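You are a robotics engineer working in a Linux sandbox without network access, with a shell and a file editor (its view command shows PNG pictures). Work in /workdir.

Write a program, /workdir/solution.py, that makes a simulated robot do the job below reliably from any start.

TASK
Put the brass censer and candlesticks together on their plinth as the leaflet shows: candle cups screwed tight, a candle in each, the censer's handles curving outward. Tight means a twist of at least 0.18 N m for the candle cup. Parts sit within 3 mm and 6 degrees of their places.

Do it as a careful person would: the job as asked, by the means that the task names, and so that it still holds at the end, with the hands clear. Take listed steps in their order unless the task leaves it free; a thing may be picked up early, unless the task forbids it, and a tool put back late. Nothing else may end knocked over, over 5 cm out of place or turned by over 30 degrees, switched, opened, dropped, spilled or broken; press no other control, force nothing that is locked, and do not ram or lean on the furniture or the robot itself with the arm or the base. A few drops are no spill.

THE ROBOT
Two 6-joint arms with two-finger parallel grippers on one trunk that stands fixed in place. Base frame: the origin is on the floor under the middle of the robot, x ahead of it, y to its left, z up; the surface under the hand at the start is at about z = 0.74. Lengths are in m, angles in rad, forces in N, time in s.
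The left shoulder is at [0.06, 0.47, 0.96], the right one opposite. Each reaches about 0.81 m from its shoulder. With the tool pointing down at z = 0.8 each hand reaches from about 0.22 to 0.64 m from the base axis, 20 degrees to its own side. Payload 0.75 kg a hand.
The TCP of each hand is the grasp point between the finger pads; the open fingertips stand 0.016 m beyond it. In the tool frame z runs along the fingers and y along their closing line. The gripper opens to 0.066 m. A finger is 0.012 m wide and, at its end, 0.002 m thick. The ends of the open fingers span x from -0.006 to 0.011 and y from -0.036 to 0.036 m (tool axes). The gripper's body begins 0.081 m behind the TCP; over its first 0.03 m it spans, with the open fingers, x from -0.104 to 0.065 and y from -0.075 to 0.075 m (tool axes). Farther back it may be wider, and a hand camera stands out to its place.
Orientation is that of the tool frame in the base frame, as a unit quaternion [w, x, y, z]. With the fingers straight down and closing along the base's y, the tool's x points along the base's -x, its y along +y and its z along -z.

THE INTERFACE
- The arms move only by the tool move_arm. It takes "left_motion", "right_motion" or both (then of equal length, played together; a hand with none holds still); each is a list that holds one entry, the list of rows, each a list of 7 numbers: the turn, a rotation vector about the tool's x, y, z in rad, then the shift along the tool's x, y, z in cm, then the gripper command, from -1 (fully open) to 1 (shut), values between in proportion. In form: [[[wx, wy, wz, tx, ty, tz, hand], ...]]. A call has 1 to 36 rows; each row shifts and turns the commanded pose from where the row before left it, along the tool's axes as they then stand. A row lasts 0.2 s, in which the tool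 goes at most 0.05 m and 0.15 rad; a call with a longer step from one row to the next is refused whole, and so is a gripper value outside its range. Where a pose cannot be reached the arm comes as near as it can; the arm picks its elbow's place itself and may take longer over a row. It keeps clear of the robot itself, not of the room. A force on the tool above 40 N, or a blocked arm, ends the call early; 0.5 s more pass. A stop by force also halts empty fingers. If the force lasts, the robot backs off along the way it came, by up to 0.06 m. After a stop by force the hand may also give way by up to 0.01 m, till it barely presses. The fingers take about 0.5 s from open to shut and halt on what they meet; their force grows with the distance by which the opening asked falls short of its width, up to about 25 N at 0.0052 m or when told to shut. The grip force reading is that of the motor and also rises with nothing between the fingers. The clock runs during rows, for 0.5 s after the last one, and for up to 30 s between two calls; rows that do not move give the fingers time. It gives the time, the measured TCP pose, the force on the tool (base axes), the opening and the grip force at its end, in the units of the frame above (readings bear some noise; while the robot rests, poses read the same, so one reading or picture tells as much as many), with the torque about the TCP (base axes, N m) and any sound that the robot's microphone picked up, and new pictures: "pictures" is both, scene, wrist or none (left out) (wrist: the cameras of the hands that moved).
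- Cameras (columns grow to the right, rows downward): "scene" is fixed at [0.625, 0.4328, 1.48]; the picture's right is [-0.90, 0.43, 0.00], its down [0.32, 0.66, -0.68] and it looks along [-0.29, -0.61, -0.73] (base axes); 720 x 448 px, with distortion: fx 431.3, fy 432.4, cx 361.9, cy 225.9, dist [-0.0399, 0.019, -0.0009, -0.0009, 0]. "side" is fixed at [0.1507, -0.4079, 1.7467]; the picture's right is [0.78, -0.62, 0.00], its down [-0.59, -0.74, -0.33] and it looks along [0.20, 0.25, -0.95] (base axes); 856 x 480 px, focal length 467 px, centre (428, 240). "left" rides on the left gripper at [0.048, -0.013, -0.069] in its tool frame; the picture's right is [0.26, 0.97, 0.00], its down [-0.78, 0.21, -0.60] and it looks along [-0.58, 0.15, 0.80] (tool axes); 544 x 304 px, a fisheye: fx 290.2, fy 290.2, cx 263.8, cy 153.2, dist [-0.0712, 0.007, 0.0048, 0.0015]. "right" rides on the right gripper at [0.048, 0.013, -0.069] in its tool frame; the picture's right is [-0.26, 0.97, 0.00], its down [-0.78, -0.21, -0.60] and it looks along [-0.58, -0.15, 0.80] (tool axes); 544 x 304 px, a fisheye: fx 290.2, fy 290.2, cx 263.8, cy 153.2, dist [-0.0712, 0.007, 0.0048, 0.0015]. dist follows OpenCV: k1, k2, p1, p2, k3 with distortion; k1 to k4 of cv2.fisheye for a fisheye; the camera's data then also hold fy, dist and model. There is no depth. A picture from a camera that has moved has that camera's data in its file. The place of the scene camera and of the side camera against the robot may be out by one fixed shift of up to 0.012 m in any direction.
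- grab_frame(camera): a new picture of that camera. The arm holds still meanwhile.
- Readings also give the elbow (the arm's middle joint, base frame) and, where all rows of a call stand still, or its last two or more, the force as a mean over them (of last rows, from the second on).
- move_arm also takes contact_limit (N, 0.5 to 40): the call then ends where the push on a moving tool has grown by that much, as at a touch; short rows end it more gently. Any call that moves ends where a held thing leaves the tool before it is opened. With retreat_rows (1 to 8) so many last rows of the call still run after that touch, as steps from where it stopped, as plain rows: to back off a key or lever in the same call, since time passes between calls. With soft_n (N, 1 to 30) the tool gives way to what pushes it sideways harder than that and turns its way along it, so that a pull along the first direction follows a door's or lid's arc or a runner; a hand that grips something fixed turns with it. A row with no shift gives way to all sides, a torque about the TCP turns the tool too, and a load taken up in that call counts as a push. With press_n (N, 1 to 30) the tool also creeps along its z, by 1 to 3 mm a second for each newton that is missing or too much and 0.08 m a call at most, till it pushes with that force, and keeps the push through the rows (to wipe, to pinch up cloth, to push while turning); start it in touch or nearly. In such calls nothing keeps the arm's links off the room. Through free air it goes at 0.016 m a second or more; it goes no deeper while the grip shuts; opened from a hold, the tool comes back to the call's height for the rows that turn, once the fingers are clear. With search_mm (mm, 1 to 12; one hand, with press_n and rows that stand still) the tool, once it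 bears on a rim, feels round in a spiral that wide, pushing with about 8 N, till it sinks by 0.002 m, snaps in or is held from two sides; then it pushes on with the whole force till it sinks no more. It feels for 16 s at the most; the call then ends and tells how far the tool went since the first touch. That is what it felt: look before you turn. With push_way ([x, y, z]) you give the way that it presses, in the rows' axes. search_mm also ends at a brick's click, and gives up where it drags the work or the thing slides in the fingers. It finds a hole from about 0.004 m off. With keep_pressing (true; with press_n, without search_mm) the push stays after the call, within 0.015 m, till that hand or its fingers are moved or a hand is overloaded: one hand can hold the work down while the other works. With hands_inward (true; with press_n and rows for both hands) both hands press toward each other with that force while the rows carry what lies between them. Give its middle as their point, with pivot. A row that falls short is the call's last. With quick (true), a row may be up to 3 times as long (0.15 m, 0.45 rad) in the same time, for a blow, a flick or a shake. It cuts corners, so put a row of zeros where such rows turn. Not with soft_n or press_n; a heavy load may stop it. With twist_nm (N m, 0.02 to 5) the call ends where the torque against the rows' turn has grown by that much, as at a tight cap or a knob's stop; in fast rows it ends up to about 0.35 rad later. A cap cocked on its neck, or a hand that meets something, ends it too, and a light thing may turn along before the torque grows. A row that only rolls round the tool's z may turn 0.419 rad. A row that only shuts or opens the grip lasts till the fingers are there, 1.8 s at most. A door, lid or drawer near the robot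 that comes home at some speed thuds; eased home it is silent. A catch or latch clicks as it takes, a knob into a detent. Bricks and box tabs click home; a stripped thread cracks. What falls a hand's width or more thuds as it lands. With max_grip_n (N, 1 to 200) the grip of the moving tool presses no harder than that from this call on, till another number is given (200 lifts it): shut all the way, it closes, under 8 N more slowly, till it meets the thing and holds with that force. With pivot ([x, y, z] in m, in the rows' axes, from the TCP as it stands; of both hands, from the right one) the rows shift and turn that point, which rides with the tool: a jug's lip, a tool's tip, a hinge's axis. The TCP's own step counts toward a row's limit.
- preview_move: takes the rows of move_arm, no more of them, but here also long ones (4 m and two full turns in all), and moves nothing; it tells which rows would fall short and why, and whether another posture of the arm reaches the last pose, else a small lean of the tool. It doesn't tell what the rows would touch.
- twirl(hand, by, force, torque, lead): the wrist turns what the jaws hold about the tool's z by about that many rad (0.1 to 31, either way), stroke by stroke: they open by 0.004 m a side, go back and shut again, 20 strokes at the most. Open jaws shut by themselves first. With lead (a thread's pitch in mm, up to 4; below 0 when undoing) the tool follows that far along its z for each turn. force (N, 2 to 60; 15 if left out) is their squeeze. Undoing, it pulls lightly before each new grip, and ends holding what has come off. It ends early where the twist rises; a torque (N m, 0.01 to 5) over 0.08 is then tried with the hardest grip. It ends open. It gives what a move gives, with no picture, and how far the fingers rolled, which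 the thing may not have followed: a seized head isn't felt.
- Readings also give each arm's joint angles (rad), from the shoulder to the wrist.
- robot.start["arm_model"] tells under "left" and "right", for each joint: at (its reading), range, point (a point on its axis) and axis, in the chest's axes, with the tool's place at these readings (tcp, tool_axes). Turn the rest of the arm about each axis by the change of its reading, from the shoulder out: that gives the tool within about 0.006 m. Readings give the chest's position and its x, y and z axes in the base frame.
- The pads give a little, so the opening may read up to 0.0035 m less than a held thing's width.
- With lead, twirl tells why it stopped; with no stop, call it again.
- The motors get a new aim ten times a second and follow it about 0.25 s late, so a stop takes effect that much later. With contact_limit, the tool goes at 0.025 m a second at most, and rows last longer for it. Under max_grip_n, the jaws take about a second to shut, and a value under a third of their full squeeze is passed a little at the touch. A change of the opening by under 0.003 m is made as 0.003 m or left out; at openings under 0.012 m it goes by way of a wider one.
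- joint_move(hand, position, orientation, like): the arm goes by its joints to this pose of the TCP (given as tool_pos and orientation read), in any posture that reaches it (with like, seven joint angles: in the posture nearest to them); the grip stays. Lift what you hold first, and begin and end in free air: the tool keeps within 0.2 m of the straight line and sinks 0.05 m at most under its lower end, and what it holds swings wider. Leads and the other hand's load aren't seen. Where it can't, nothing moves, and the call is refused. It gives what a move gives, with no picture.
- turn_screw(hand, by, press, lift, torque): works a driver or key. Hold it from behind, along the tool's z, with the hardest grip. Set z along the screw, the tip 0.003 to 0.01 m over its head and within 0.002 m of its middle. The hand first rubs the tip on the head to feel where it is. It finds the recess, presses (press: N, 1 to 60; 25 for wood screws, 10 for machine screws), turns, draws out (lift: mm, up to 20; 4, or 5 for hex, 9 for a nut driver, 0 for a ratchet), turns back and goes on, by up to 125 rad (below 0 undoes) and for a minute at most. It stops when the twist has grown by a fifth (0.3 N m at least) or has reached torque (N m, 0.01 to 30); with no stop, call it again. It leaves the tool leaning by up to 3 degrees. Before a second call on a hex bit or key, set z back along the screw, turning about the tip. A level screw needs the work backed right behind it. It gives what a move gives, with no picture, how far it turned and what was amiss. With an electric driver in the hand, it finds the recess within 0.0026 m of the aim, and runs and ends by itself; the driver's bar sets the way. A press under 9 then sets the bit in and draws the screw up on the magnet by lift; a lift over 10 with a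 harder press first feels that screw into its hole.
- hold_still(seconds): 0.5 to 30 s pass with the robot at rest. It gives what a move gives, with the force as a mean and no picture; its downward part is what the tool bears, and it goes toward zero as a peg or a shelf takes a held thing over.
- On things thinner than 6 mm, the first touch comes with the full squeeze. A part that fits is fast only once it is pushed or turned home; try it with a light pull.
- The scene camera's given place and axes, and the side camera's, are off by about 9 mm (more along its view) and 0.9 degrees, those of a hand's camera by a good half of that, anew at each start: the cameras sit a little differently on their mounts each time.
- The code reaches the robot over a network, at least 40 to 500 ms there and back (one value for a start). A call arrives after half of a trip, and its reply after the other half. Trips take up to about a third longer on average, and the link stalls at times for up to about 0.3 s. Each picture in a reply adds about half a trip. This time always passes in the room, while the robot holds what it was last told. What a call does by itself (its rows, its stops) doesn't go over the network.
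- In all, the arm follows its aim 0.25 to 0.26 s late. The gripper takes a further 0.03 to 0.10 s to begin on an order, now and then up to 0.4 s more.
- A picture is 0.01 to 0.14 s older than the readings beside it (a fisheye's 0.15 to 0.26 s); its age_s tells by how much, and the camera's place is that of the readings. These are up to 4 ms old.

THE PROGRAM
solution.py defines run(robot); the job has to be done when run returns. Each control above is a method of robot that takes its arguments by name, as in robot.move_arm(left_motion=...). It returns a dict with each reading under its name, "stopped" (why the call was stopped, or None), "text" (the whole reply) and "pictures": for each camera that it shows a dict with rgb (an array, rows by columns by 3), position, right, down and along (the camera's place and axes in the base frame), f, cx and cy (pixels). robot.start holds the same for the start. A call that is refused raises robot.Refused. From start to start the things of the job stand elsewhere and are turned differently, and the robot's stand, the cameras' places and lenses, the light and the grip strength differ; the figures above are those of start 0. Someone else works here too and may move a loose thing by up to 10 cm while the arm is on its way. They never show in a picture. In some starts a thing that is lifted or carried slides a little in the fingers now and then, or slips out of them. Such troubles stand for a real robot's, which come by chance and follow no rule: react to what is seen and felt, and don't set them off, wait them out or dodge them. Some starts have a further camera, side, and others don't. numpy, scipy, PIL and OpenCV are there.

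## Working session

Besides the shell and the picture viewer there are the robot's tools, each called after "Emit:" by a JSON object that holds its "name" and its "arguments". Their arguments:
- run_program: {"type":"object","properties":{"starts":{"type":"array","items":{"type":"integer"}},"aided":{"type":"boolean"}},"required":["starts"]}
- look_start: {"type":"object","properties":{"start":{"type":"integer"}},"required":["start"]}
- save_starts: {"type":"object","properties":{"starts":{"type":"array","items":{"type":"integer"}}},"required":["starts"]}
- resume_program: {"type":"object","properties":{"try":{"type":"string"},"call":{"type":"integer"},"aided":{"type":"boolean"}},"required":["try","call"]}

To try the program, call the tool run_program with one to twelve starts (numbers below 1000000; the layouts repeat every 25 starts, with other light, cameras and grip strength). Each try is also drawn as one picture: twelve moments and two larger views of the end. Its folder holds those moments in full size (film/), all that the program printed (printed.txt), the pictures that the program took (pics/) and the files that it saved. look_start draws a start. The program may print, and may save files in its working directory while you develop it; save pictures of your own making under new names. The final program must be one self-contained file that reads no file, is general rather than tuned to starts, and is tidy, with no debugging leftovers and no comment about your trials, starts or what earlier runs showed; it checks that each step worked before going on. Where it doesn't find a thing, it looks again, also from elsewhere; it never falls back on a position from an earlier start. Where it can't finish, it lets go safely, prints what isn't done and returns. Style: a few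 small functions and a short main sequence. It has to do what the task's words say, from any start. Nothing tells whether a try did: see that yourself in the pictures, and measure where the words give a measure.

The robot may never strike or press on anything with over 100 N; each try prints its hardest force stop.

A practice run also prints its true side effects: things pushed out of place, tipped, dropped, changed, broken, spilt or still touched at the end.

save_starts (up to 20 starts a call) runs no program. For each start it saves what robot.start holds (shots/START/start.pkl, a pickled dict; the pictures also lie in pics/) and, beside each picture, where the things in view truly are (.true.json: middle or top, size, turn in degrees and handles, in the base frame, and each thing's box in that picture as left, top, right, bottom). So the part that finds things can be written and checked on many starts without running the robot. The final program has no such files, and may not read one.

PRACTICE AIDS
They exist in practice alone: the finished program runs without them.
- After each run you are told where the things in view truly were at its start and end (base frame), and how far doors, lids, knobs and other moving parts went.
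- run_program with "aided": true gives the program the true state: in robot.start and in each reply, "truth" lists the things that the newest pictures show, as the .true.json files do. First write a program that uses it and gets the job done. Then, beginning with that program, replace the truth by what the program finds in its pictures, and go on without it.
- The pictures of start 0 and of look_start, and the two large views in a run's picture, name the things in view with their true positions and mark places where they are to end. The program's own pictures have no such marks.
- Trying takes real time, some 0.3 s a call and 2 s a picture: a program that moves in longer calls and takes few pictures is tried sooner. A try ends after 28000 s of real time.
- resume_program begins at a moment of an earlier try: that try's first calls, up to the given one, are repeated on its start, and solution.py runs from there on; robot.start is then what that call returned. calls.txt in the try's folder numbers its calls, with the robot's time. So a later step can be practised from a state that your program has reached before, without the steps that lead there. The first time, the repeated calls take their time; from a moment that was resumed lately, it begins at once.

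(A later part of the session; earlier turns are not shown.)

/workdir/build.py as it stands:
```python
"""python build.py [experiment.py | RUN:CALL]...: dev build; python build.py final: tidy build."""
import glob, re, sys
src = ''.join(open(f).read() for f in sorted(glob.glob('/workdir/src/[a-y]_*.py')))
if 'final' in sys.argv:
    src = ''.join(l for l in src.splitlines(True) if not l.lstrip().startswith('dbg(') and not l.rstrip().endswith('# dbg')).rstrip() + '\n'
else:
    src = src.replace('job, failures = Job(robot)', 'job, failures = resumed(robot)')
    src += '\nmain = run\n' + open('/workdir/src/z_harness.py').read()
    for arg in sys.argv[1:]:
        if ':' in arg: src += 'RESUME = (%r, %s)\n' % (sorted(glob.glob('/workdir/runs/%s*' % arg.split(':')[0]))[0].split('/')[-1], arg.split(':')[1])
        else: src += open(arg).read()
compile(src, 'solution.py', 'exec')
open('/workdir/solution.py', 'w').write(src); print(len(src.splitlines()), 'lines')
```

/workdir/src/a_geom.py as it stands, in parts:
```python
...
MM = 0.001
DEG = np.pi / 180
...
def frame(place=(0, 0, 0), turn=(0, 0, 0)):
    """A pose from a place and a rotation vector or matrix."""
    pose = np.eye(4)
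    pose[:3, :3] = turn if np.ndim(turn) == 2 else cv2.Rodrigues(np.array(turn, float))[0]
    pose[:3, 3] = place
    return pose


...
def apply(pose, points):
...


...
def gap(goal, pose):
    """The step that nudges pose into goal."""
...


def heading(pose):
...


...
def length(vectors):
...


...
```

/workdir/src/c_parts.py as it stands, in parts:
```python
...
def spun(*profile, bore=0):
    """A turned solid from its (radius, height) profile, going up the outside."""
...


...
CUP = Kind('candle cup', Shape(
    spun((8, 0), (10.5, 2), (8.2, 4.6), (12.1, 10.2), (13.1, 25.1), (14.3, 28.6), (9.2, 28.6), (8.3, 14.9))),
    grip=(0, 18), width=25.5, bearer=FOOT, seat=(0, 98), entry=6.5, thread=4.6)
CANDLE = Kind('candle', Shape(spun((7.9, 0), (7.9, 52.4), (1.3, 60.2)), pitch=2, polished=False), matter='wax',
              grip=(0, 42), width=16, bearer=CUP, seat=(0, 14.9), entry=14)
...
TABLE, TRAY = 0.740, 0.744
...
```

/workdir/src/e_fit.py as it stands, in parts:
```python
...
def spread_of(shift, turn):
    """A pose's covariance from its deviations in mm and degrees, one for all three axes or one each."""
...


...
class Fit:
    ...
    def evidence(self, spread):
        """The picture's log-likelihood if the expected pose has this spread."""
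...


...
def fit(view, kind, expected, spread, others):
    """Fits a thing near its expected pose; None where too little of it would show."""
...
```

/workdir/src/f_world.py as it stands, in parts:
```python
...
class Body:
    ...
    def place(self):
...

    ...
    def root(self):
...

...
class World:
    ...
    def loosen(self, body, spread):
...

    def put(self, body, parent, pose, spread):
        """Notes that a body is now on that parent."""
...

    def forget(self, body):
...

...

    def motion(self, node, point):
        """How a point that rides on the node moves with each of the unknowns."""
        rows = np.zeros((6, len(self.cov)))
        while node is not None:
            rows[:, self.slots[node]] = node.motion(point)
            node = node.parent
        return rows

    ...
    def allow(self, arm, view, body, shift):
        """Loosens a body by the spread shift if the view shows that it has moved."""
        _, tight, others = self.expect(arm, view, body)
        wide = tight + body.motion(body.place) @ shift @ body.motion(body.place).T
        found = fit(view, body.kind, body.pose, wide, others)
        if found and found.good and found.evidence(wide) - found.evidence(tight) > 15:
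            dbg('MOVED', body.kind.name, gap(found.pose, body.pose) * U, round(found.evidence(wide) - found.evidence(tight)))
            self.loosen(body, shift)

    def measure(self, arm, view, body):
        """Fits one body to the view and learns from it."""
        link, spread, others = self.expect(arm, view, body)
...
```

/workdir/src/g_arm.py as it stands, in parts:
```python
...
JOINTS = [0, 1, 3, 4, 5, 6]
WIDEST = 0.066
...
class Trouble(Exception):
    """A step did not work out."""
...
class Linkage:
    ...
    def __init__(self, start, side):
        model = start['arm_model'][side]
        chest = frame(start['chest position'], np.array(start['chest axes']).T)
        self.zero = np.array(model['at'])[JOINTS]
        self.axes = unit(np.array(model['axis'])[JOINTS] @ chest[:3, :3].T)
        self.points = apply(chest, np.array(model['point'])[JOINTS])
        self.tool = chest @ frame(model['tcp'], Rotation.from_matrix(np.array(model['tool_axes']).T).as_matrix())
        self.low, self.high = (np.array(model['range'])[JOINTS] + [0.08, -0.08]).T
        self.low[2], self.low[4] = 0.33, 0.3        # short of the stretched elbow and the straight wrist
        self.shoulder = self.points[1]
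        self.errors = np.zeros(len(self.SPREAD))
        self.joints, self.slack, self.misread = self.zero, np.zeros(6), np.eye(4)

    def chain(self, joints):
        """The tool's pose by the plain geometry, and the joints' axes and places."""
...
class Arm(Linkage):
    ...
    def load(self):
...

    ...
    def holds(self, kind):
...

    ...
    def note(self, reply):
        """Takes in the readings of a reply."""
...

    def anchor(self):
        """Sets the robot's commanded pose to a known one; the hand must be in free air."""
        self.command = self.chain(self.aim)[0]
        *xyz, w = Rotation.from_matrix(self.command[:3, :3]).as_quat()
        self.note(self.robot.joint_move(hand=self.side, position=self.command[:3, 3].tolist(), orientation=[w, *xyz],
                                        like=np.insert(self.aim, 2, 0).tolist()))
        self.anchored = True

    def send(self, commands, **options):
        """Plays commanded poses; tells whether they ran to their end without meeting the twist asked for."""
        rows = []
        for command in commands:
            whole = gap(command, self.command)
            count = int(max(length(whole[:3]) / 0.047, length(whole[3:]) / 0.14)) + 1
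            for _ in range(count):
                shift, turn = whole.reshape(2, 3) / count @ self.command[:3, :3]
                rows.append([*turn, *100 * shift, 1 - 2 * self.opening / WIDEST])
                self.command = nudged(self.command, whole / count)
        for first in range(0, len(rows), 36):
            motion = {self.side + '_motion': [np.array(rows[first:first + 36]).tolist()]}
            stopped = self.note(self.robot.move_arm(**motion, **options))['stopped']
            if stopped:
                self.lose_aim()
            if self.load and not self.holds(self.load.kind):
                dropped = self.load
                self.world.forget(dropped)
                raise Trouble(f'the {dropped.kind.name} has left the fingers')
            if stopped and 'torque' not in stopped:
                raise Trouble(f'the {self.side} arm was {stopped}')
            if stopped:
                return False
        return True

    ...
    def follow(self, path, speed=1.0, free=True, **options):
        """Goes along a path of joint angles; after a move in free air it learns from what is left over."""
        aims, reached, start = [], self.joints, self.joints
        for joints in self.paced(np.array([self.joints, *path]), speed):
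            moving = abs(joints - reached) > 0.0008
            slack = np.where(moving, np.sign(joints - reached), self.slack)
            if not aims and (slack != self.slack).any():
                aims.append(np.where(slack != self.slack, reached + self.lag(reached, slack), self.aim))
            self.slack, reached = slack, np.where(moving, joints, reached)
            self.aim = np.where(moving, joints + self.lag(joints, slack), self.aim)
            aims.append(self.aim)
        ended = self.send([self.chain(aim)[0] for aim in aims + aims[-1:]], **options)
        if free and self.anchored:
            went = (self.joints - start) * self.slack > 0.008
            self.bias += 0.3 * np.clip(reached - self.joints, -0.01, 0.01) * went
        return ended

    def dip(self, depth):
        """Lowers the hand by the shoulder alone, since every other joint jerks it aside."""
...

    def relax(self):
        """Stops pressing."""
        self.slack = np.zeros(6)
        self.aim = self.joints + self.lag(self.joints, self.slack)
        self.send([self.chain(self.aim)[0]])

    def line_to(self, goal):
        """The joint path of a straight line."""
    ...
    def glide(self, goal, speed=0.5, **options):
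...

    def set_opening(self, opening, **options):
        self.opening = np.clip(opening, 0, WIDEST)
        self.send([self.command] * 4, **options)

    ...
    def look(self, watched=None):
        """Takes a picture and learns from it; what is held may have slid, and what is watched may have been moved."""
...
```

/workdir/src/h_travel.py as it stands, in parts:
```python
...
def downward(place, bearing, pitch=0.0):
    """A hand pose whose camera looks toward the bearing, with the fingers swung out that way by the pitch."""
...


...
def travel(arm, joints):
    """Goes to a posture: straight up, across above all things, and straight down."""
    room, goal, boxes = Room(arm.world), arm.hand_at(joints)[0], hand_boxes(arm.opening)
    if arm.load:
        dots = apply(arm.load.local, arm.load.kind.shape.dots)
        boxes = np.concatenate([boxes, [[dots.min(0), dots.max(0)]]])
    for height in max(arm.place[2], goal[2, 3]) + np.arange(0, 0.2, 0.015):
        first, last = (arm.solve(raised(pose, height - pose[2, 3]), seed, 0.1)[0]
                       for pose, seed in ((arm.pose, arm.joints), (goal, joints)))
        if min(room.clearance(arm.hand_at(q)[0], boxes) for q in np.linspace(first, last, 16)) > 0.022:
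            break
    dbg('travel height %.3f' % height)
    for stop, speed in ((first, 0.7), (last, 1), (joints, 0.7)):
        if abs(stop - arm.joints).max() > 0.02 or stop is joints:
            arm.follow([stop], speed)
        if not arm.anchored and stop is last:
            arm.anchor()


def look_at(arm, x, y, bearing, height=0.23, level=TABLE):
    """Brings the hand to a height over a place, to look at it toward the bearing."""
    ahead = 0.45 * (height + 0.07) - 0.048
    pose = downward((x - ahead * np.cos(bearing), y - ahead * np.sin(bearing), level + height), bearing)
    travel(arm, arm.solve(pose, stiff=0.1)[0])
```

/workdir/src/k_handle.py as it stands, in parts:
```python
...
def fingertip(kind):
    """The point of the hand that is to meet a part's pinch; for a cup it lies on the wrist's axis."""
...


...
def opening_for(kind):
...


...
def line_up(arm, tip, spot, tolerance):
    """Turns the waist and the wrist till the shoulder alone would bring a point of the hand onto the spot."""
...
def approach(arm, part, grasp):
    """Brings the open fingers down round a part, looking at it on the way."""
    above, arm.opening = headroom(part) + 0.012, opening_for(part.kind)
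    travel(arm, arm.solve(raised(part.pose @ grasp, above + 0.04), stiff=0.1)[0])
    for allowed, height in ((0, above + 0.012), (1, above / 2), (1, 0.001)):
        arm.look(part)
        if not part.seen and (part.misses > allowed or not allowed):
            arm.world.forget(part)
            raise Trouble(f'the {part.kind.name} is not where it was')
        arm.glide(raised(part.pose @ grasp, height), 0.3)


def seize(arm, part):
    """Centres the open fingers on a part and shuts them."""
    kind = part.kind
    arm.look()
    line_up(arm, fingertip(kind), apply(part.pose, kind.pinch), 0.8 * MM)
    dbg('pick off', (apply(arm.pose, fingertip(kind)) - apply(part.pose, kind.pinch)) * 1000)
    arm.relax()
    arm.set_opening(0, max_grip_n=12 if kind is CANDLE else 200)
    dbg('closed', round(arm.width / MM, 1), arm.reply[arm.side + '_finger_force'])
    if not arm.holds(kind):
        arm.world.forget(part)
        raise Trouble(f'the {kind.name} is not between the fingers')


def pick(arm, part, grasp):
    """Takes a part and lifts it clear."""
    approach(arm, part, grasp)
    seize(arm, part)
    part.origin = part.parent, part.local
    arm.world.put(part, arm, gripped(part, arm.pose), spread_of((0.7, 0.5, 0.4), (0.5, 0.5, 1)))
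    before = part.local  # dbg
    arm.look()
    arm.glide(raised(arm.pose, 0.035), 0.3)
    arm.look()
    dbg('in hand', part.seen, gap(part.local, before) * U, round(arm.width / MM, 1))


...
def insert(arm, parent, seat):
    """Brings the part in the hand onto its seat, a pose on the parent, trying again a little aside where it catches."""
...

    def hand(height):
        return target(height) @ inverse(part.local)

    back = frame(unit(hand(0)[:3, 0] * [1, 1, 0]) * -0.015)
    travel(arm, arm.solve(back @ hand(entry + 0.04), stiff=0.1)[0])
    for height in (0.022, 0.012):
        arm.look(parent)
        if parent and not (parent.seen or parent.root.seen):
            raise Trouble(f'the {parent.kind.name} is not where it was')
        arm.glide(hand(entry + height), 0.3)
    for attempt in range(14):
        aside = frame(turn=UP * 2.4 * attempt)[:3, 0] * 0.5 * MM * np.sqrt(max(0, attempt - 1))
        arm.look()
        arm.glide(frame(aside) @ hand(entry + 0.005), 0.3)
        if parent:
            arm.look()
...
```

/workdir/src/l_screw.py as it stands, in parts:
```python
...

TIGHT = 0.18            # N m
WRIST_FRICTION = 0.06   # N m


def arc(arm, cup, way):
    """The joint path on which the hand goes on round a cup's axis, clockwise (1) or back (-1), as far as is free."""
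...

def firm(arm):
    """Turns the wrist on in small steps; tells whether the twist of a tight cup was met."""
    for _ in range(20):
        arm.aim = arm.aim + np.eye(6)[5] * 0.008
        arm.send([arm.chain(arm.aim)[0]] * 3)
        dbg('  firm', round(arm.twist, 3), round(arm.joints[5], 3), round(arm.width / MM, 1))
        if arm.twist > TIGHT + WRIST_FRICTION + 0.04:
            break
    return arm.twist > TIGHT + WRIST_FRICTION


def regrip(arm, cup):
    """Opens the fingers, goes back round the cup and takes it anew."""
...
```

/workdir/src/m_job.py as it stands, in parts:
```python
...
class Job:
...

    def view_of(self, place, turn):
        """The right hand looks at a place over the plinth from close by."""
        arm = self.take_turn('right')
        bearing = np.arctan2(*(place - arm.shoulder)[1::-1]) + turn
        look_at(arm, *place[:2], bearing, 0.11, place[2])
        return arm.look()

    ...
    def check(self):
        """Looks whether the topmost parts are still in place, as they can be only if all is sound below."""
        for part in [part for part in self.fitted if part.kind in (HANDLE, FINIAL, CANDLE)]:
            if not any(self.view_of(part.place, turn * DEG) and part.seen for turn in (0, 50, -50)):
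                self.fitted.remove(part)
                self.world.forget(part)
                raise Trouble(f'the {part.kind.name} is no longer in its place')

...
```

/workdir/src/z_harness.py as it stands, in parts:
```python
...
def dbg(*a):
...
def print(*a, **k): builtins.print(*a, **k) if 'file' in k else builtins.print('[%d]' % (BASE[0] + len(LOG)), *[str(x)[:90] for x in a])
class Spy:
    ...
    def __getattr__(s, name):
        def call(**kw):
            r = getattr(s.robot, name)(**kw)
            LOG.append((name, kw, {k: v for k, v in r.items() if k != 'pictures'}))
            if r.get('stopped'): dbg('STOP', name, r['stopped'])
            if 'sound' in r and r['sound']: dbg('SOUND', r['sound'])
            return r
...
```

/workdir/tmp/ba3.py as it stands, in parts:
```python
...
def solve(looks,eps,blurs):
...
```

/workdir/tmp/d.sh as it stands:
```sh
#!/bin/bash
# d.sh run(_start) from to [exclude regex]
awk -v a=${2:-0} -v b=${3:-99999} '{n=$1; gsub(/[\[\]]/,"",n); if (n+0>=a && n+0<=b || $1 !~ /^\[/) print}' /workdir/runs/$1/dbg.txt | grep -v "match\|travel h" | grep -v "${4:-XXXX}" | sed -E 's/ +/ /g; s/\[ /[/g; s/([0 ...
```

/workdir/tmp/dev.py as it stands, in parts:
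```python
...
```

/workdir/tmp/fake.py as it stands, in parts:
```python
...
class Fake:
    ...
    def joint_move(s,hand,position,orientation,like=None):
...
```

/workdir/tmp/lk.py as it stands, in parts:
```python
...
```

```bash
cd /workdir; tmp/d.sh 019_start3 1122 1423 "line\|firm\|down" | sed -E 's/ (lid|bowl|fini|hand|pede|plin)[+!][0-9]+\/[0-9]+//g' | grep -v "look . \[[^]]*\] *$" | head -120
```

```text
[1126] look l [0.1 -0.3 0.2 0.2 -0.1 -0. ] pan+72/92
[1126] lowered drip pan 0 [-1.7 2.0 2.8 0.0 0.1 -0.2 ]
[1128] look l [-0. -0.3 0.1 0.2 -0.1 0. ] pan+75/96
[1130] look l [-0.2 -0.1 -0.2 0. -0. 0.1] pan+78/96
[1130] plan right drip pan pitch 14 strain 1.7
[1136] look r [-0.1 1. 0.8 -0. 0. 0. ] cand+86/92
[1136] TROUBLE the drip pan is not where it was
[1136] state saved drip pan
[1142] look l [0.2 -0.4 -0.2 0.1 0.1 0.1] pan+81/99
[1145] look l [1. 0.6 0.4 0.1 0.1 0. ] pan+75/97 foot+74/72
[1145] plan right drip pan pitch 14 strain 1.7
[1150] look r [-0.6 0.5 -0.1 -0. -0.2 0. ] pan+81/79
[1152] look r [0.5 -0. -0.2 0. 0. 0.1] pan+78/91
[1154] look r [-0.2 -0.4 0.4 -0.2 -0. 0.2] pan+78/84
[1156] look r [-0. -0.4 -0.1 -0.2 0. 0. ] pan+59/56
[1163] pick off [0.2 1.2 -2.2]
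[1165] closed 52.5 32.8
[1166] MOVED drip pan [5.3 9.0 -0.5 -0.5 -0.2 0.2] 79
[1166] look r [0.2 0.2 0.4 -0. -0.1 -0. ] pan+71/60
[1168] look r [-0.2 0.3 -0.9 -0. 0.1 0. ] pan+77/82
[1168] in hand True [-9.9 -0.1 3.2 0.4 0.3 -0.4 ] 52.5
[1172] look r [-0. -0. 0.2 0.1 0.2 0.2] foot+75/77 stem+75/90 pan+73/85
[1174] look r [0.6 -0.3 -0.5 0.1 0.2 0.1] foot+79/91 stem+75/73 pan+74/92
[1176] look r [0.3 -0.2 0.3 0.1 0.3 0. ] foot+77/94 pan+73/92
[1178] look r [0. -0.3 0.2 0. 0.2 0.1] foot+77/94 pan+74/88
[1188] TROUBLE the drip pan has left the fingers
[1189] state saved drip pan
[1193] look r [0.3 1.2 -0.2 -0.3 0.3 -0. ] pan+83/97 foot+60/51 stem!38/0
[1193] recognise drip pan [0.7 0.7]
[1193] left drip pan True [0.6 0.5 0.8] 1.4
[1193] state saved candle cup
[1193] plan right candle cup pitch 40 strain 44.6
[1193] plan left candle cup pitch 7 strain 1.4
[1199] look l [-1.4 -2.6 -1.1 -0.3 -0.1 0.2] cup+77/95 cup+74/76 cand+81/73
[1201] look l [-0.2 -0.5 -0.2 -0.1 -0. 0.1] cup+78/99 cup+76/77 cand+81/75
[1203] look l [0. -0.4 -0. 0.1 -0. 0. ] cup+73/90 cup+72/80 rack+83/99 cand+73/70
[1205] look l [0.1 -0.2 -0.1 0. 0. 0. ] cup+71/79 cup+70/77 rack+82/99 cand+77/74
[1206] pick off [-0.3 0.5 -0.2]
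[1208] closed 24.4 32.9
[1209] look l [-0.1 -0. -0.1 -0. -0.1 0. ] cup+70/75 cup+66/72 rack+84/100 cand+76/72
[1211] look l [-0.3 -0. -0.3 -0. 0. -0. ] cup+74/95 cup+65/72 cand+80/72
[1211] in hand True [0.0 -0.2 -0.1 0.3 0.0 -0.1] 24.4
[1214] look l [-0.1 -0.8 -0.6 -0.1 0.1 -0.1] cup+66/72
[1216] look l [-0. -0.6 0.4 0.2 0.1 -0. ] cup+62/72
[1218] look l [0. 0. 0. 0. 0. 0.] cup!45/35 cup+60/70
[1226] look l [0. 0. 0. 0. 0. 0.] cup!38/0 cup+61/71
[1226] lowered candle cup 0 [0.5 -0.2 2.7 0.1 0.1 0.0]
[1228] look l [-0.1 0.2 0.3 -0.1 -0. 0. ] cup+61/77
[1230] look l [-0.2 -0. -0.3 -0.3 0. -0.1] cup+67/73
[1230] plan right candle cup pitch 14 strain 1.8
[1236] look r [-0.4 -0.4 -0.6 0.1 -0. -0.1] cup+80/77
[1238] look r [-0.1 0.1 0. -0.1 -0.1 0. ] cup+78/77
[1240] look r [0.5 0.2 -0.1 -0.1 0. 0.1] cup+75/77
[1242] look r [-0.3 -0.1 0.7 -0. -0.1 -0. ] cup+71/65
[1249] pick off [1.7 2.8 -8.4 ]
[1251] closed 23.3 33.0
[1252] look r [0.6 -0.1 1. -0.1 -0.1 0. ] cup+60/37
[1254] look r [-0.3 0.3 -1.1 -0.1 0.1 -0. ] cup+62/41
[1254] in hand True [-0.2 -0.5 -1. 2.0 -0.6 -2.4] 22.6
[1258] look r [-1.1 -1.4 -0.6 0.1 -0.2 -0.4] cup+62/45 pan+83/83 cand+76/59
[1258] TROUBLE the candlestick foot is not where it was
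[1261] look r [0.5 0.3 -0.8 -0.1 0. 0.1] cup+60/50
[1263] look r [0.7 -0. -0.4 -0.2 0. 0.1] cup+59/45
[1265] look r [0.2 -0.1 -0.4 -0. 0.1 0. ] cup+60/44
[1270] look r [-0.3 -0.2 0.9 0.1 -0.1 -0.1] cup+61/32
[1270] lowered candle cup 0 [-7.9 -7.6 2.0 0.3 1.0 0.3]
[1272] look r [-1. 0.1 1.2 0.1 0.1 -0.1] cup+73/67
[1274] look r [-0.4 -0.1 -0.2 -0. -0. 0.1] cup+78/81
[1274] state saved candle cup
[1274] plan right candle cup pitch 7 strain 1.2
[1278] look r [-0.5 -0.4 -0.2 0.2 -0.3 0. ] cup+79/72 foot+75/89
[1280] look r [-0.1 0.2 0. 0. -0. 0. ] cup+79/78 foot+77/98
[1282] look r [0.4 0.2 -0. -0.1 0.1 0.1] cup+77/82
[1284] look r [0.2 0.1 -0.1 -0. 0.1 0. ] cup+75/79
[1291] pick off [-0.7 -1.9 -10.1]
[1293] closed 22.6 32.9
[1294] look r [0. 0.2 -0.3 -0.1 0.1 0. ] cup+63/45
[1296] look r [-0.1 -0. 0. -0.1 -0.1 0. ] cup+62/35
[1296] in hand True [0.0 0.0 -0.9 0.2 -2.1 -0.0] 22.6
[1300] look r [-0. -1.2 0.7 0.1 -0.2 -0.6] cup+67/51 pan+80/97 foot+78/92 cand+84/84 cand+85/84
[1302] look r [0.9 -0.1 0.8 0.1 0.4 -0.2] cup+69/53 pan+78/95 foot+79/93 cand+85/84 cand+85/86
[1304] look r [0.3 -0.1 -0.4 -0. 0. 0.1] cup+71/69 pan+75/99 foot+79/97 cand+85/84 cand+85/84
[1306] look r [-0.1 0.3 0.1 -0. 0.1 -0.1] cup+73/72 pan+76/98 foot+77/95 cand+84/82 cand+85/87
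[1318] look r [0.6 0.3 0.4 -0. 0.1 -0.1] cup+73/91 pan+76/98 foot+78/97 cand+85/87 cand+84/85
[1318] lowered candle cup 0 [0.0 -0.6 0.4 -0.1 0.6 -0.4 ]
[1323] look r [0.3 -0.2 -0.6 0. -0.1 -0. ] cup+78/87 pan+75/91 foot+79/93 cand+86/90 cand+84/87
[1325] pick off [0.0 -0.7 -3.8 ]
[1327] closed 24.4 33.3
[1329] stroke 0.5 turns False 0.0 24.4 [0.8 0.6 1.2 -0.0 1.1 2.8 ] [0.7 0.1 98.9]
[1335] look r [0.5 -0.4 0.2 0.2 -0.1 -0.2] cup+71/95 pan+79/96 foot+79/99
[1339] pick off [0. 0.2 1.0]
[1341] closed 24.8 33.1
[1343] stroke 0.9 turns False 0.0 24.4 [0.8 0.6 1.2 -0.0 1.1 -0.0] [0.3 0.7 98.1]
[1344] stroke 1.4 turns False 0.0 24.4 [0.8 0.7 1.0 -0.0 1.4 2.8] [0.3 0.7 98.1]
[1350] look r [0.3 -0.4 0.5 0. -0.1 -0.4] cup+77/85 pan+76/92 foot+82/92 cand+85/89
[1351] pick off [-0.0 0.0 -0.6 ]
[1353] closed 24.4 32.8
[1355] stroke 1.8 turns False 0.0 24.4 [0.8 0.6 1.2 -0.0 1.2 2.5] [0.4 0.6 97.3]
[1356] stroke 1.9 turns False 0.0 24.4 [0.8 0.6 1.2 -0.0 1.2 2.9] [0.4 0.6 97.3]
[1362] look r [0.8 -0. 0.5 0.1 0.1 -0. ] cup+74/93 pan+80/98 foot+72/99
[1363] pick off [0.1 0.4 3.0]
[1365] closed 25.2 33.3
[1367] stroke 2.4 turns False 0.0 24.4 [0.8 0.6 1.2 -0.0 1.2 0.0] [0.4 0.8 96.9]
[1368] stroke 2.8 turns False 0.0 24.4 [0.8 0.6 1.2 -0.0 1.2 2.9] [0.4 0.8 96.9]
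[1374] look r [0.4 0.1 0.2 0. 0.1 0. ] cup+73/93 pan+77/96 foot+74/100
[1376] pick off [0.6 -0.1 3.4]
[1378] closed 25.2 33.1
[1380] stroke 3.3 turns False 0.0 24.4 [0.8 0.6 1.2 -0.0 1.2 0.0] [0.3 1.0 95.9]
[1381] stroke 3.8 turns False 0.0 24.4 [0.8 0.6 1.2 -0.0 1.2 2.9] [0.3 1.0 95.9]
[1386] look r [-0.1 -0. 0.4 0.1 0.1 0.1] cup+72/93 pan+77/97 foot+77/99
[1386] pick off [0.5 -0.0 0.7 ]
[1388] closed 25.2 32.7
[1390] STOP move_arm stopped in row 22 (right hand): the torque grew by the amount asked; the commanded pose is now the measured o
[1390] stroke 4.2 turns True -0.1 24.8 [0.8 0.6 1.2 -0.0 1.2 -1.0] [0.1 0.9 95.6]
[1395] look r [0. -0.9 0.5 0.2 -0.1 -0.1] cup+78/96 pan+78/98 foot+76/97
[1402] pick off [5.8 6.7 10.9]
[1404] closed 0.0 24.0
[1404] TROUBLE the candle cup is not between the fingers
[1405] state saved candle cup
[1410] look r [1.2 -0.8 -0.5 -0. 0.2 -0.1] pan+73/96 foot+79/93 pan+83/98
```

```bash
cd /workdir; cat tmp/lg.py; cd tmp; python lg.py 019_start3 1387 1404; ./d.sh 019_start3 1390 1404 look; cat ba3.out | tail -28
```

```text
from dev import *
np.set_printoptions(formatter={'float':lambda x:'%4.0f'%x})
run=sys.argv[1];a,b=int(sys.argv[2]),int(sys.argv[3])
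start,LOG=pickle.load(open(f'/workdir/runs/{run}/log.pkl','rb'))
L={s:Linkage(start,s) for s in('left','right')}
for f in sorted(glob.glob(f'/workdir/runs/{run}/look_*.pkl'))[::int(sys.argv[4]) if len(sys.argv)>4 else 1]:
    if a<=int(f[-8:-4])<=b:
        d=pickle.load(open(f,'rb'));l=L[d['side']]
        print(d['n'],d['side'][0],'q',d['joints']*1e3,'lag',(d['aim']-d['joints'])*1e3,'sl',d['slack'].astype(int),'mis',gap(d['read'],l.chain(d['joints'])[0])[:3]*1e4)
1395 r q [ 850  646 1164   28 1237 -2937] lag [  -1    5    8    6   -8    6] sl [ 1  1  1  1 -1 -1] mis [   1   -3   -2]
[1390] STOP move_arm stopped in row 22 (right hand): the torque grew by the amount asked; the commanded pose is now the measured o
[1390] stroke 4.2 turns True -0.1 24.8 [0.8 0.6 1.2 -0.0 1.2 -1.0] [0.1 0.9 95.6]
[1395] line [-5.9 16.5]
[1396] line [-2.0 5.8]
[1397] line [-0.2 6.0]
[1398] line [-0.2 4.8]
[1399] line [-0.1 3.9]
[1400] line [-0.1 6.1]
[1401] line [-0.9 7.5 ]
[1402] pick off [5.8 6.7 10.9]
[1404] closed 0.0 24.0
[1404] TROUBLE the candle cup is not between the fingers
590 728
2 {'plin': 87, 'bowl': 85, 'fini': 86, 'rack': 84, 'cup': 84, 'stem': 84, 'pan': 86, 'foot': 87, 'pede': 86, 'hand': 86, 'lid': 85, 'cand': 86}
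18.45962381362915
1.5 {'plin': 86, 'bowl': 84, 'fini': 83, 'rack': 82, 'cup': 83, 'stem': 82, 'pan': 84, 'foot': 85, 'pede': 84, 'hand': 85, 'lid': 83, 'cand': 85}
17.299159049987793
1.2 {'plin': 85, 'bowl': 82, 'fini': 81, 'rack': 81, 'cup': 82, 'stem': 79, 'pan': 82, 'foot': 83, 'pede': 83, 'hand': 84, 'lid': 80, 'cand': 84}
17.939545154571533
```

```bash
cd /workdir/tmp; cat > jj.py <<'E'
from dev import *
np.set_printoptions(formatter={'float':lambda x:'%5.0f'%x})
run=sys.argv[1];a,b=int(sys.argv[2]),int(sys.argv[3]);s=sys.argv[4] if len(sys.argv)>4 else 'right'
start,LOG=pickle.load(open(f'/workdir/runs/{run}/log.pkl','rb'))
for i in range(a,b+1):
    n,kw,r=LOG[i-1]
    if s+'_joint angles' not in r: continue
    rows=np.array(kw.get(s+'_motion',[[[0]*7]])[0])
    print(i,n[:5],len(rows),'q',np.array(r[s+'_joint angles'])[JOINTS]*1e3,'p',np.array(r[s+'_tool_pos'])*1e3,'F',np.array(r[s+'_contact_force']),'cmd',np.r_[rows[:,3:6].sum(0)*10,rows[:,:3].sum(0)*1e3],'w%.1f'%(r[s+'_gripper_width']*1e3),'STOP' if r['stopped'] else '', 'like',np.array(kw['like'])[JOINTS]*1e3 if 'like' in kw else '')
E
python jj.py 019_start3 1387 1404; cat ba3.out | tail -28
```

```text
1387 move_ 1 q [  855   634  1230   -24  1236 -2866] p [  405   -80   880] F [    4     5     2] cmd [   -0     1     0     2    -4    12] w41.4  like 
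1388 move_ 4 q [  855   634  1230   -24  1236 -2862] p [  405   -80   880] F [   -4    -5     0] cmd [    0     0     0     0     0     0] w25.2  like 
1389 move_ 4 q [  855   637  1225   -24  1239 -2864] p [  406   -79   880] F [  -10   -11     8] cmd [   -3     1    15    -8   -27    -1] w25.2  like 
1390 move_ 36 q [  852   635  1232   -24  1241 -1091] p [  406   -82   879] F [   -3    -3    -0] cmd [    0    -0    -0     2    -0  2901] w24.8 STOP like 
1391 move_ 1 q [  853   635  1232   -24  1229 -1091] p [  406   -79   880] F [    9    12    -3] cmd [   -4   -10   -22    64   -32     0] w24.8  like 
1392 move_ 4 q [  853   621  1232   -28  1215 -1096] p [  409   -77   886] F [    6     7    -4] cmd [    0     0     0     0     0     0] w41.8  like 
1393 move_ 23 q [  848   646  1124    30  1330 -2923] p [  407   -68   905] F [   -6    -8     1] cmd [  -13    -6     2   -56  -112 -1806] w41.8  like 
1394 move_ 7 q [  848   646  1164    28  1237 -2937] p [  412   -62   894] F [    3     2     3] cmd [    5    -2    11    16    54    -9] w41.8  like 
1395 move_ 1 q [  850   646  1164    28  1237 -2937] p [  412   -62   894] F [    3     3     3] cmd [    0     0     0     0     0     0] w41.8  like 
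1396 move_ 4 q [  841   646  1169    31  1281 -2939] p [  408   -73   892] F [    1     0     1] cmd [  -10     9    -1   -14   -60    13] w41.8  like 
1397 move_ 3 q [  838   646  1169    28  1279 -2936] p [  409   -74   891] F [    1     2     0] cmd [    2     1    -0     2     7     2] w41.8  like 
1398 move_ 3 q [  838   646  1168    30  1288 -2936] p [  409   -74   892] F [   -5    -4     1] cmd [    0    -0    -0     0     1    -0] w41.8  like 
1399 move_ 3 q [  838   646  1180    30  1278 -2937] p [  408   -76   888] F [    7     9     2] cmd [   -1     0    -0    -1    -3     0] w41.8  like 
1400 move_ 3 q [  838   646  1180    31  1267 -2937] p [  409   -74   888] F [   -9   -10    -3] cmd [    3    -1    -0     3    14    -0] w41.8  like 
1401 move_ 3 q [  838   646  1176    35  1265 -2937] p [  410   -72   889] F [   -6    -5    -1] cmd [    0    -0    -0     0     1    -0] w41.8  like 
1402 move_ 3 q [  838   648  1175    31  1267 -2937] p [  410   -73   890] F [    2     2     1] cmd [   -1     1    -0    -1    -4     1] w41.8  like 
1403 move_ 1 q [  838   635  1175    30  1244 -2944] p [  414   -69   896] F [    7     8    -3] cmd [   10    -5   -23    15    79   -14] w41.8  like 
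1404 move_ 4 q [  838   634  1175    28  1243 -2944] p [  414   -69   897] F [    9     8    -3] cmd [    0     0     0     0     0     0] w0.0  like 
590 728
2 {'plin': 87, 'bowl': 85, 'fini': 86, 'rack': 84, 'cup': 84, 'stem': 84, 'pan': 86, 'foot': 87, 'pede': 86, 'hand': 86, 'lid': 85, 'cand': 86}
18.45962381362915
1.5 {'plin': 86, 'bowl': 84, 'fini': 83, 'rack': 82, 'cup': 83, 'stem': 82, 'pan': 84, 'foot': 85, 'pede': 84, 'hand': 85, 'lid': 83, 'cand': 85}
17.299159049987793
1.2 {'plin': 85, 'bowl': 82, 'fini': 81, 'rack': 81, 'cup': 82, 'stem': 79, 'pan': 82, 'foot': 83, 'pede': 83, 'hand': 84, 'lid': 80, 'cand': 84}
17.939545154571533
1.2 {'plin': 85, 'bowl': 82, 'fini': 81, 'rack': 81, 'cup': 82, 'stem': 80, 'pan': 82, 'foot': 83, 'pede': 82, 'hand': 84, 'lid': 80, 'cand': 84}
18.173707008361816
```

```bash
cd /workdir/tmp; python - <<'E'
from lk import *
for n in (1130,1136,1145,1150):
    d=pickle.load(open(f'/workdir/runs/019_start3/look_{n:04d}.pkl','rb'))
    print(n,[(b[1][:3,3]*1000).round().tolist()+[b[2]] for b in d['bodies'] if b[0]=='drip pan'],d['joints'],d['aim']-d['joints'])
E
python lk.py 019_start3 1130 1136 1150 1156; python jj.py 019_start3 1131 1136; tail -28 ba3.out | grep -v "^[0-9]"
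```

```text
1130 [[406.0, -84.0, 843.0, None], [388.0, 58.0, 745.0, True]] [0.9  0.77 1.26 0.02 1.09 0.14] [ 0.   -0.05 -0.01 -0.    0.01  0.  ]
1136 [[406.0, -84.0, 843.0, None], [388.0, 58.0, 745.0, None]] [ 1.03  1.02  0.23 -0.02  1.62 -0.01] [ 0.01 -0.09  0.58 -0.01 -0.52 -0.01]
1145 [[405.0, -84.0, 844.0, True], [387.0, 58.0, 745.0, True]] [1.07 0.56 1.04 0.02 1.51 1.6 ] [ 0.   -0.05  0.   -0.   -0.    0.01]
1150 [[405.0, -85.0, 844.0, None], [387.0, 58.0, 745.0, True]] [ 1.04  0.99  0.83 -0.03  1.12  0.01] [ 0.   -0.02 -0.02 -0.01 -0.02 -0.  ]
1131 move_ 1 q [  225  -276  2183   -30  1234   246] p [  314  -418   966] F [   -1    -1     0] cmd [    0     0     0     0     0     0] w65.9  like 
1132 move_ 1 q [  225  -276  2183   -30  1234   246] p [  314  -418   966] F [   -1    -0     0] cmd [    0     0     0     0     0     0] w65.9  like 
1133 move_ 1 q [  225  -276  2183   -30  1234   246] p [  314  -418   966] F [   -0    -0     0] cmd [    0     0     0     0     0     0] w65.9  like 
1134 move_ 30 q [ 1030  1023   248   -21  1609   -14] p [  385    64   962] F [    2     2     2] cmd [ -310   435    27  -161  -282 -1042] w65.9  like 
1135 move_ 15 q [ 1030  1019   227   -21  1620   -14] p [  386    64   970] F [   -3    -5     1] cmd [   33     3   122     3   -13   -15] w65.9  like 
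1136 move_ 1 q [ 1030  1019   225   -21  1620   -14] p [  385    64   970] F [   -3    -4     1] cmd [    0     0     0     0     0     0] w65.9  like 
plinth [155.6, 52.1, 0.4, 118.2, 156.8, 55.7, 6.3, 29.8, 22.8, 20.2, 87.5, 138.1, 25.5] 
   d [0.2, 0.1, -4.4, -1.0, 0.5, -0.2, -3.7, 0.0, 0.2, 0.2, 0.6, 0.3, -0.1]
pedestal [28.7, 21.8, 13.9, 17.5, 7.5, 4.5, 46.1, 19.2, 17.5, 11.9, 22.2, 13.2, 27.2, 17.4, 33.8] 
   d [-0.2, -0.1, 0.7, -1.0, -0.2, -0.1, -0.2, -0.5, 0.4, -0.8, 0.2, 0.3, -0.0, -0.1, 0.1]
bowl [46.9, 8.9, 18.3, 35.8, 35.0, 43.5, 5.5, 20.5, 16.2, -0.0, 18.0, 3.3, 29.2, 15.5, 30.1, 19.3, 29.9, 32.7, 24.6, 41.7, 27.2, 50.0, 21.5, 50.1, 18.6, 20.3] 
   d [-0.1, -0.0, 0.2, 0.2, 0.1, -0.1, 0.3, 0.0, -0.2, -0.0, 0.1, -0.0, -0.4, -0.1, 0.1, -3.9, -0.1, 0.1, -0.2, -0.1, 0.0, -0.0, -0.0, 0.1, -0.7, 2.0]
handle [5.7, 4.4, 5.1, 14.6, 4.6, 28.5, 8.7, 40.0, 18.2, 47.8, 20.5, 54.7, 16.0, 58.6, 4.0, 50.6, -2.8, 34.2] 
   d [-0.0, 0.2, 0.3, 0.9, 0.6, 0.8, 0.1, 0.7, 0.0, 0.6, 0.4, 0.4, 0.6, 0.9, 0.4, 0.7, 0.3, 0.5]
lid [18.2, -0.0, 17.8, 6.0, 26.1, 5.8, 26.4, 16.2, 21.7, 23.7, 9.2, 29.2, 9.1, 30.6, 2.7, 31.3, 2.5, 42.3] 
   d [-0.2, -0.0, -0.3, -0.0, 0.0, -0.2, -0.0, 0.9, -0.2, 1.3, -0.1, 1.0, -0.2, -0.0, 0.3, 0.7, 0.1, 0.1]
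finial [8.7, -0.0, 8.1, 1.4, 7.8, 7.2, 8.2, 10.2, 10.9, 15.5, 8.1, 22.7, 0.9, 32.7] 
   d [0.0, -0.0, -0.4, -0.9, 0.4, 0.5, -0.3, 1.9, -0.3, 1.1, 0.6, -0.4, 0.4, 0.5]
candlestick foot [24.8, 14.1, 18.6, 3.1, 104.1, 21.9, 17.3, 16.9, 20.8, 17.0, 26.0] 
   d [0.0, -0.1, -2.7, 0.1, 0.2, 0.2, -0.3, 0.3, 0.0, -0.1, 0.1]
stem [3.8, 6.8, 0.0, 11.3, 2.2, 9.0, 5.3, 13.8, 13.9, 14.2, 15.9, 13.6, 24.1, 4.6, 45.9, 7.8, 48.5, 10.9, 51.0, 7.9, 53.0, 9.6, 56.0] 
   d [0.1, -1.2, 0.0, -0.1, -0.2, 0.3, -0.0, -0.0, -0.4, 0.4, -3.5, 0.4, -0.6, -1.0, 2.6, -0.6, 1.2, -0.0, -0.1, -0.1, 0.0, 0.1, 0.1]
drip pan [3.8, 10.0, -0.0, 29.2, 2.4, 29.3, 12.1, 27.1, 12.1, 25.0, 5.6, 13.9, 5.1, 11.2, 9.7] 
   d [0.1, 0.0, -0.0, 0.5, 0.0, 0.2, 0.1, 0.1, 0.1, -0.0, -0.9, 0.6, -1.3, 0.1, -0.2]
candle cup [5.9, 0.0, 10.7, 2.1, 8.8, 4.7, 12.3, 9.7, 13.9, 27.7, 14.3, 28.6, 9.4, 28.6, 8.3, 14.9] 
   d [-2.1, 0.0, 0.2, 0.1, 0.6, 0.1, 0.2, -0.5, 0.8, 2.6, 0.0, 0.0, 0.2, 0.0, 0.0, 0.0]
candle [8.0, 0.0, 7.9, 53.4, 3.0, 59.9] 
   d [-0.0, 0.0, -0.1, -0.6, 0.2, -0.1]
handle rack [14.0, 50.2, 17.6] 
   d [0.0, 0.0, -0.0]
candle rack [15.1, 50.4, 14.5] 
   d [-0.0, 0.3, 0.3]
```

View /workdir/tmp/a.png

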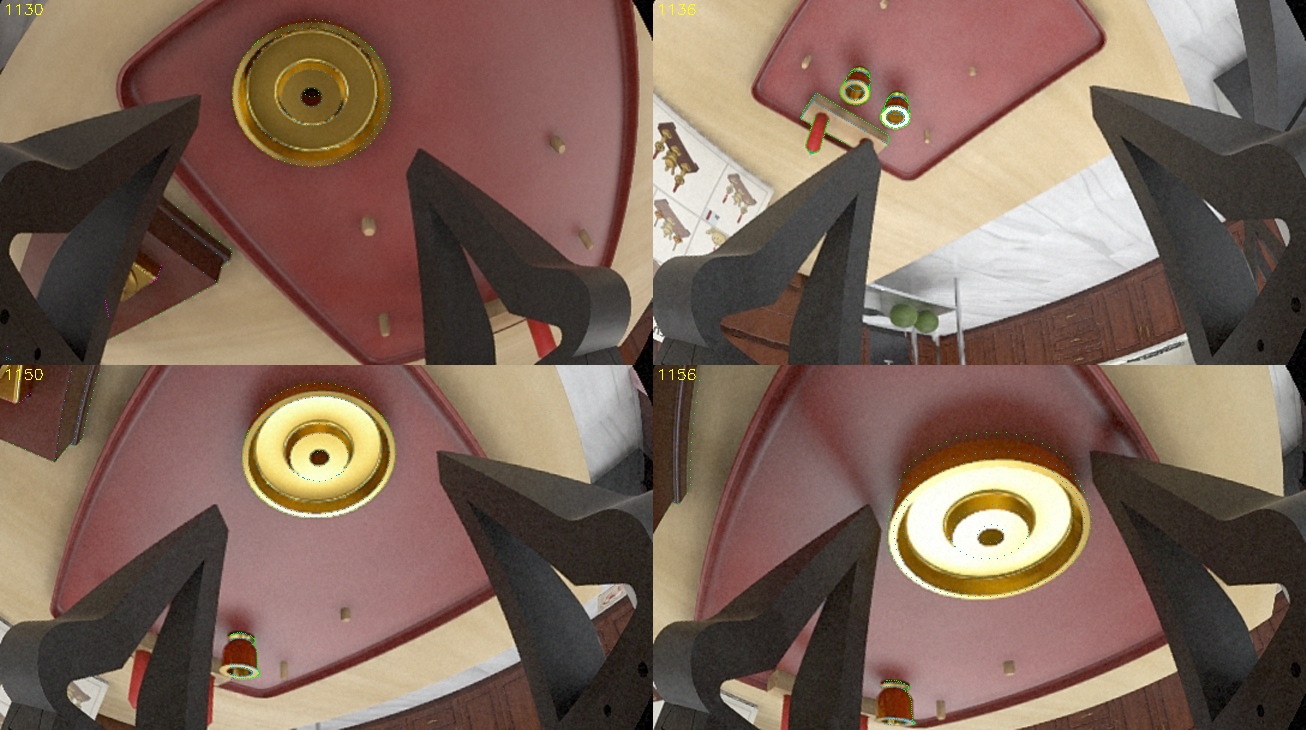

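```bash
cd /workdir; cat > tmp/ed.py <<'E'
def sub(f,a,b,n=1):
    p='/workdir/src/'+f+'.py';s=open(p).read()
    assert s.count(a)>=1,(f,a[:60]); assert n==0 or s.count(a)==n,(f,a[:60],s.count(a))
    open(p,'w').write(s.replace(a,b))
def cut(f,a,z,b):
    p='/workdir/src/'+f+'.py';s=open(p).read();i=s.index(a);j=s.index(z,i+1) if z else len(s)
    open(p,'w').write(s[:i]+b+s[j:])
E
cd tmp; python - <<'E'
from ed import *
sub('c_parts',"spun((7.9, 0), (7.9, 52.4), (1.3, 60.2))","spun((8, 0), (7.9, 53.4), (3, 60))")
sub('f_world','''        if found and found.good and found.evidence(wide) - found.evidence(tight) > 15:
            dbg('MOVED', body.kind.name, gap(found.pose, body.pose) * U, round(found.evidence(wide) - found.evidence(tight)))
            self.loosen(body, shift)
''','''        if found and found.good and found.evidence(wide) - found.evidence(tight) > 15:
            unmoved = fit(view, body.kind, body.pose, tight, others)
            dbg('MOVED' if not unmoved or found.met > unmoved.met + 0.09 else 'stays', body.kind.name, gap(found.pose, body.pose) * U, round(found.evidence(wide) - found.evidence(tight)), round(found.met * 100), unmoved and round(unmoved.met * 100))
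            if not unmoved or found.met > unmoved.met + 0.09:
                self.loosen(body, shift)
''')
sub('f_world','''    def motion(self, node, point):''','''    def in_sight(self, body):
        """Whether the newest picture showed the body or, unless it showed it missing, something joined to it."""
        return body.seen or body.misses < 2 and any(b.seen for b in self.bodies if b.root is body.root)

    def motion(self, node, point):''')
sub('g_arm',"self.low[2], self.low[4] = 0.33, 0.3 ","self.low[2], self.low[4] = 0.48, 0.3 ")
cut('g_arm','    def anchor(self):','    def send(','''    def anchor(self):
        """Sets the robot's commanded pose to the known aim."""
        command = self.chain(self.aim)[0]
        *xyz, w = Rotation.from_matrix(command[:3, :3]).as_quat()
        try:
            self.note(self.robot.joint_move(hand=self.side, position=command[:3, 3].tolist(), orientation=[w, *xyz],
                                            like=np.insert(self.aim, 2, 0).tolist()))
        except self.robot.Refused as refusal:
            dbg('ANCHOR REFUSED', refusal)
            self.send([command])
        else:
            self.command, self.anchored = command, True
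            self.feel_load()

    def feel_load(self):
        dropped = self.load
        if dropped and not self.holds(dropped.kind):
            dbg('DROP', dropped.kind.name, dropped.place * 1000)
            self.world.forget(dropped)
            raise Trouble(f'the {dropped.kind.name} has left the fingers')

''')
sub('g_arm','''            if self.load and not self.holds(self.load.kind):
                dropped = self.load
                self.world.forget(dropped)
                raise Trouble(f'the {dropped.kind.name} has left the fingers')
''','''            self.feel_load()
''')
sub('g_arm','''        aims, reached, start = [], self.joints, self.joints
''','''        if not self.anchored:
            self.relax()
        aims, reached, start = [], self.joints, self.joints
''')
sub('g_arm','''        if free and self.anchored:
''','''        if abs(reached - self.joints).max() > 0.06:
            dbg('ASTRAY', (reached - self.joints) * 1000) if ended else 0
            self.anchored = False
        if free and self.anchored:
''')
sub('g_arm','''        self.send([self.chain(self.aim)[0]])

    def line_to''','''        self.send([self.chain(self.aim)[0]]) if self.anchored else self.anchor()

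    def line_to''')
sub('g_arm','''    def set_opening(self, opening, **options):
        self.opening = np.clip(opening, 0, WIDEST)
        self.send([self.command] * 4, **options)''','''    def set_opening(self, opening):
        self.opening = np.clip(opening, 0, WIDEST)
        self.send([self.command] * 4)''')
sub('h_travel',"if not arm.anchored and stop is last:","if arm.anchored and stop is last:")
cut('h_travel','def look_at',None,'''def look_at(arm, x, y, bearing, height=0.23, level=TABLE, slant=0.45):
    """Brings the hand to a height over a place, to look at it toward the bearing."""
    ahead = slant * (height + 0.07) - 0.048
    pose = downward((x - ahead * np.cos(bearing), y - ahead * np.sin(bearing), level + height), bearing)
    travel(arm, arm.solve(pose, stiff=0.1)[0])


''')
sub('j_search',"    arm.anchor()\n","")
sub('k_handle','''    for allowed, height in ((0, above + 0.012), (1, above / 2), (1, 0.001)):
        arm.look(part)
        if not part.seen and (part.misses > allowed or not allowed):
''','''    for first, height in ((True, above + 0.012), (False, above / 2), (False, 0.001)):
        arm.look(part)
        if part.misses > 1 or first and not arm.world.in_sight(part):
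''')
cut('k_handle','def seize','def pick','''def seize(arm, part, tip):
    """Brings the point tip between the open fingers onto a part's pinch, and shuts them."""
    kind = part.kind
    for _ in range(3):
        arm.look()
        line_up(arm, tip, apply(part.pose, kind.pinch), 0.8 * MM)
        off = apply(part.pose, kind.pinch) - apply(arm.pose, tip)
        dbg('pick off', -off * 1000)
        if length(off * [1, 1, 0.6]) < 2.5 * MM:
            break
        arm.glide(frame(off) @ arm.pose, 0.3)
    arm.relax()
    arm.set_opening(0)
    dbg('closed', round(arm.width / MM, 1), arm.reply[arm.side + '_finger_force'])
    if not arm.holds(kind):
        arm.world.forget(part)
        raise Trouble(f'the {kind.name} is not between the fingers')


''')
sub('k_handle',"    seize(arm, part)\n","    seize(arm, part, fingertip(part.kind))\n")
sub('k_handle',"if parent and not (parent.seen or parent.root.seen):","if parent and not any(body.seen for body in arm.world.bodies if body.root is parent.root):")
cut('l_screw','TIGHT =','def arc','TIGHT = 0.18    # N m\n\n\n')
cut('l_screw','def firm',None,'''def regrip(arm, cup, shift=0.0):
    """Opens the fingers, goes back round the cup and takes it anew, shifted this far toward the pads' middle."""
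    arm.set_opening(opening_for(CUP))
    arm.relax()
    arm.world.loosen(cup, spread_of((0.2, 0.2, 1), 0.2))
    while path := arc(arm, cup, -1):
        arm.follow(path)
    seize(arm, cup, fingertip(CUP) + [shift, 0, 0])
    arm.dip(0.004)


def run_down(arm, cup):
    """Turns a cup on as far as the hand can go; tells by how many turns, and whether it has caught."""
    turns, caught = 0, False
    while not caught and (path := arc(arm, cup, 1)):
        before = heading(arm.pose)
        caught = not arm.follow(path, free=False, twist_nm=0.12)
        turns += (before - heading(arm.pose) + 0.1) % (2 * np.pi) / (2 * np.pi)
        dbg('stroke %d%% turns' % (100 * turns), caught, round(arm.twist * 100), round(arm.width / MM, 1), arm.joints, cup.local[:3, 3] * 1000)
    return turns, caught


def tighten(arm, cup, foot):
    """Screws down the cup between the fingers, stroke by stroke, till a slow turn meets the twist of a tight one."""
    arm.world.put(cup, foot, cup.pose, spread_of(0.5, 0.5))
    arm.dip(0.004)
    turns, tries = 0, 0
    while turns < 9 and tries < 8:
        stroke, caught = run_down(arm, cup)
        turns += max(stroke, 0.1)
        regrip(arm, cup, 2 * MM * caught)
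        if caught:
            twist, tries = TIGHT + max(0.04 - 0.01 * tries, 0.005), tries + 1
            before = arm.joints  # dbg
            tight = not arm.follow(arc(arm, cup, 1)[:4] or [arm.joints], 0.2, free=False, twist_nm=twist)
            dbg('firm', tight, round(twist * 100), round(arm.twist * 100), round((arm.joints - before)[5] * 1000), round(arm.width / MM, 1))
            if tight:
                return
            regrip(arm, cup)
    raise Trouble('the candle cup does not get tight')


''')
sub('m_job',"            seize(arm, part)\n","            seize(arm, part, fingertip(kind))\n")
sub('m_job',"look_at(arm, *place[:2], bearing, 0.11, place[2])","look_at(arm, *place[:2], bearing, 0.11, place[2], slant)")
sub('m_job',"def view_of(self, place, turn):","def view_of(self, place, turn, slant=0.45):")
sub('m_job',"self.view_of(part.place, turn * DEG) and","self.view_of(part.place, turn * DEG, 0.9) and")
sub('z_harness',"if 'sound' in r and r['sound']: dbg('SOUND', r['sound'])","if r.get('heard'): dbg('SOUND', r['heard'])")
E
cd ..; python build.py; cat tmp/fake.py | head -50; grep -n "self.twist\|arm.twist" src/*.py | cut -c1-80
```

```text
1760 lines
# perfect-tracking stand-in without pictures, for smoke tests
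import os,sys,pickle,numpy as np
os.makedirs('/tmp/fake',exist_ok=True);os.chdir('/tmp/fake');os.system('rm -f *')
G={};exec(compile(open('/workdir/solution.py').read(),'solution.py','exec'),G)
class Fake:
    class Refused(Exception): pass
    def __init__(s,n):
        s.start=pickle.load(open(f'/workdir/shots/{n}/start.pkl','rb'));s.r=dict(s.start);s.L={h:G['Linkage'](s.start,h) for h in('left','right')};s.C={h:l.chain(l.joints)[0] for h,l in s.L.items()}
    def out(s,h):
        l=s.L[h];l.joints,m=l.solve(s.C[h],l.joints);T=l.chain(l.joints)[0];*x,w=G['Rotation'].from_matrix(T[:3,:3]).as_quat()
        s.r=dict(s.r,**{h+'_tool_pos':T[:3,3].round(4),h+'_orientation':np.round([w,*x],3),h+'_joint angles':np.insert(l.joints,2,0).round(3)});return s.r
    def move_arm(s,**k):
        for h in s.L:
            if h+'_motion' in k:
                assert 0<len(k[h+'_motion'][0])<=36
                for r in k[h+'_motion'][0]:
                    assert np.linalg.norm(r[:3])<=.15 and np.linalg.norm(r[3:6])<=5 and abs(r[6])<=1
                    s.C[h]=s.C[h]@G['frame'](np.array(r[3:6])/100,r[:3]);s.r[h+'_gripper_width']=(1-r[6])*.033;o=s.out(h)
        return o
    def joint_move(s,hand,position,orientation,like=None):
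        w,*x=orientation;s.C[hand]=G['frame'](position,G['Rotation'].from_quat([*x,w]).as_matrix());return s.out(hand)
    def grab_frame(s,camera): return s.r
G['run'](Fake(int(sys.argv[1]) if len(sys.argv)>1 else 0))
src/l_screw.py:39:        dbg('stroke %d%% turns' % (100 * turns), caught, round
src/l_screw.py:56:            dbg('firm', tight, round(twist * 100), round(arm.t
```

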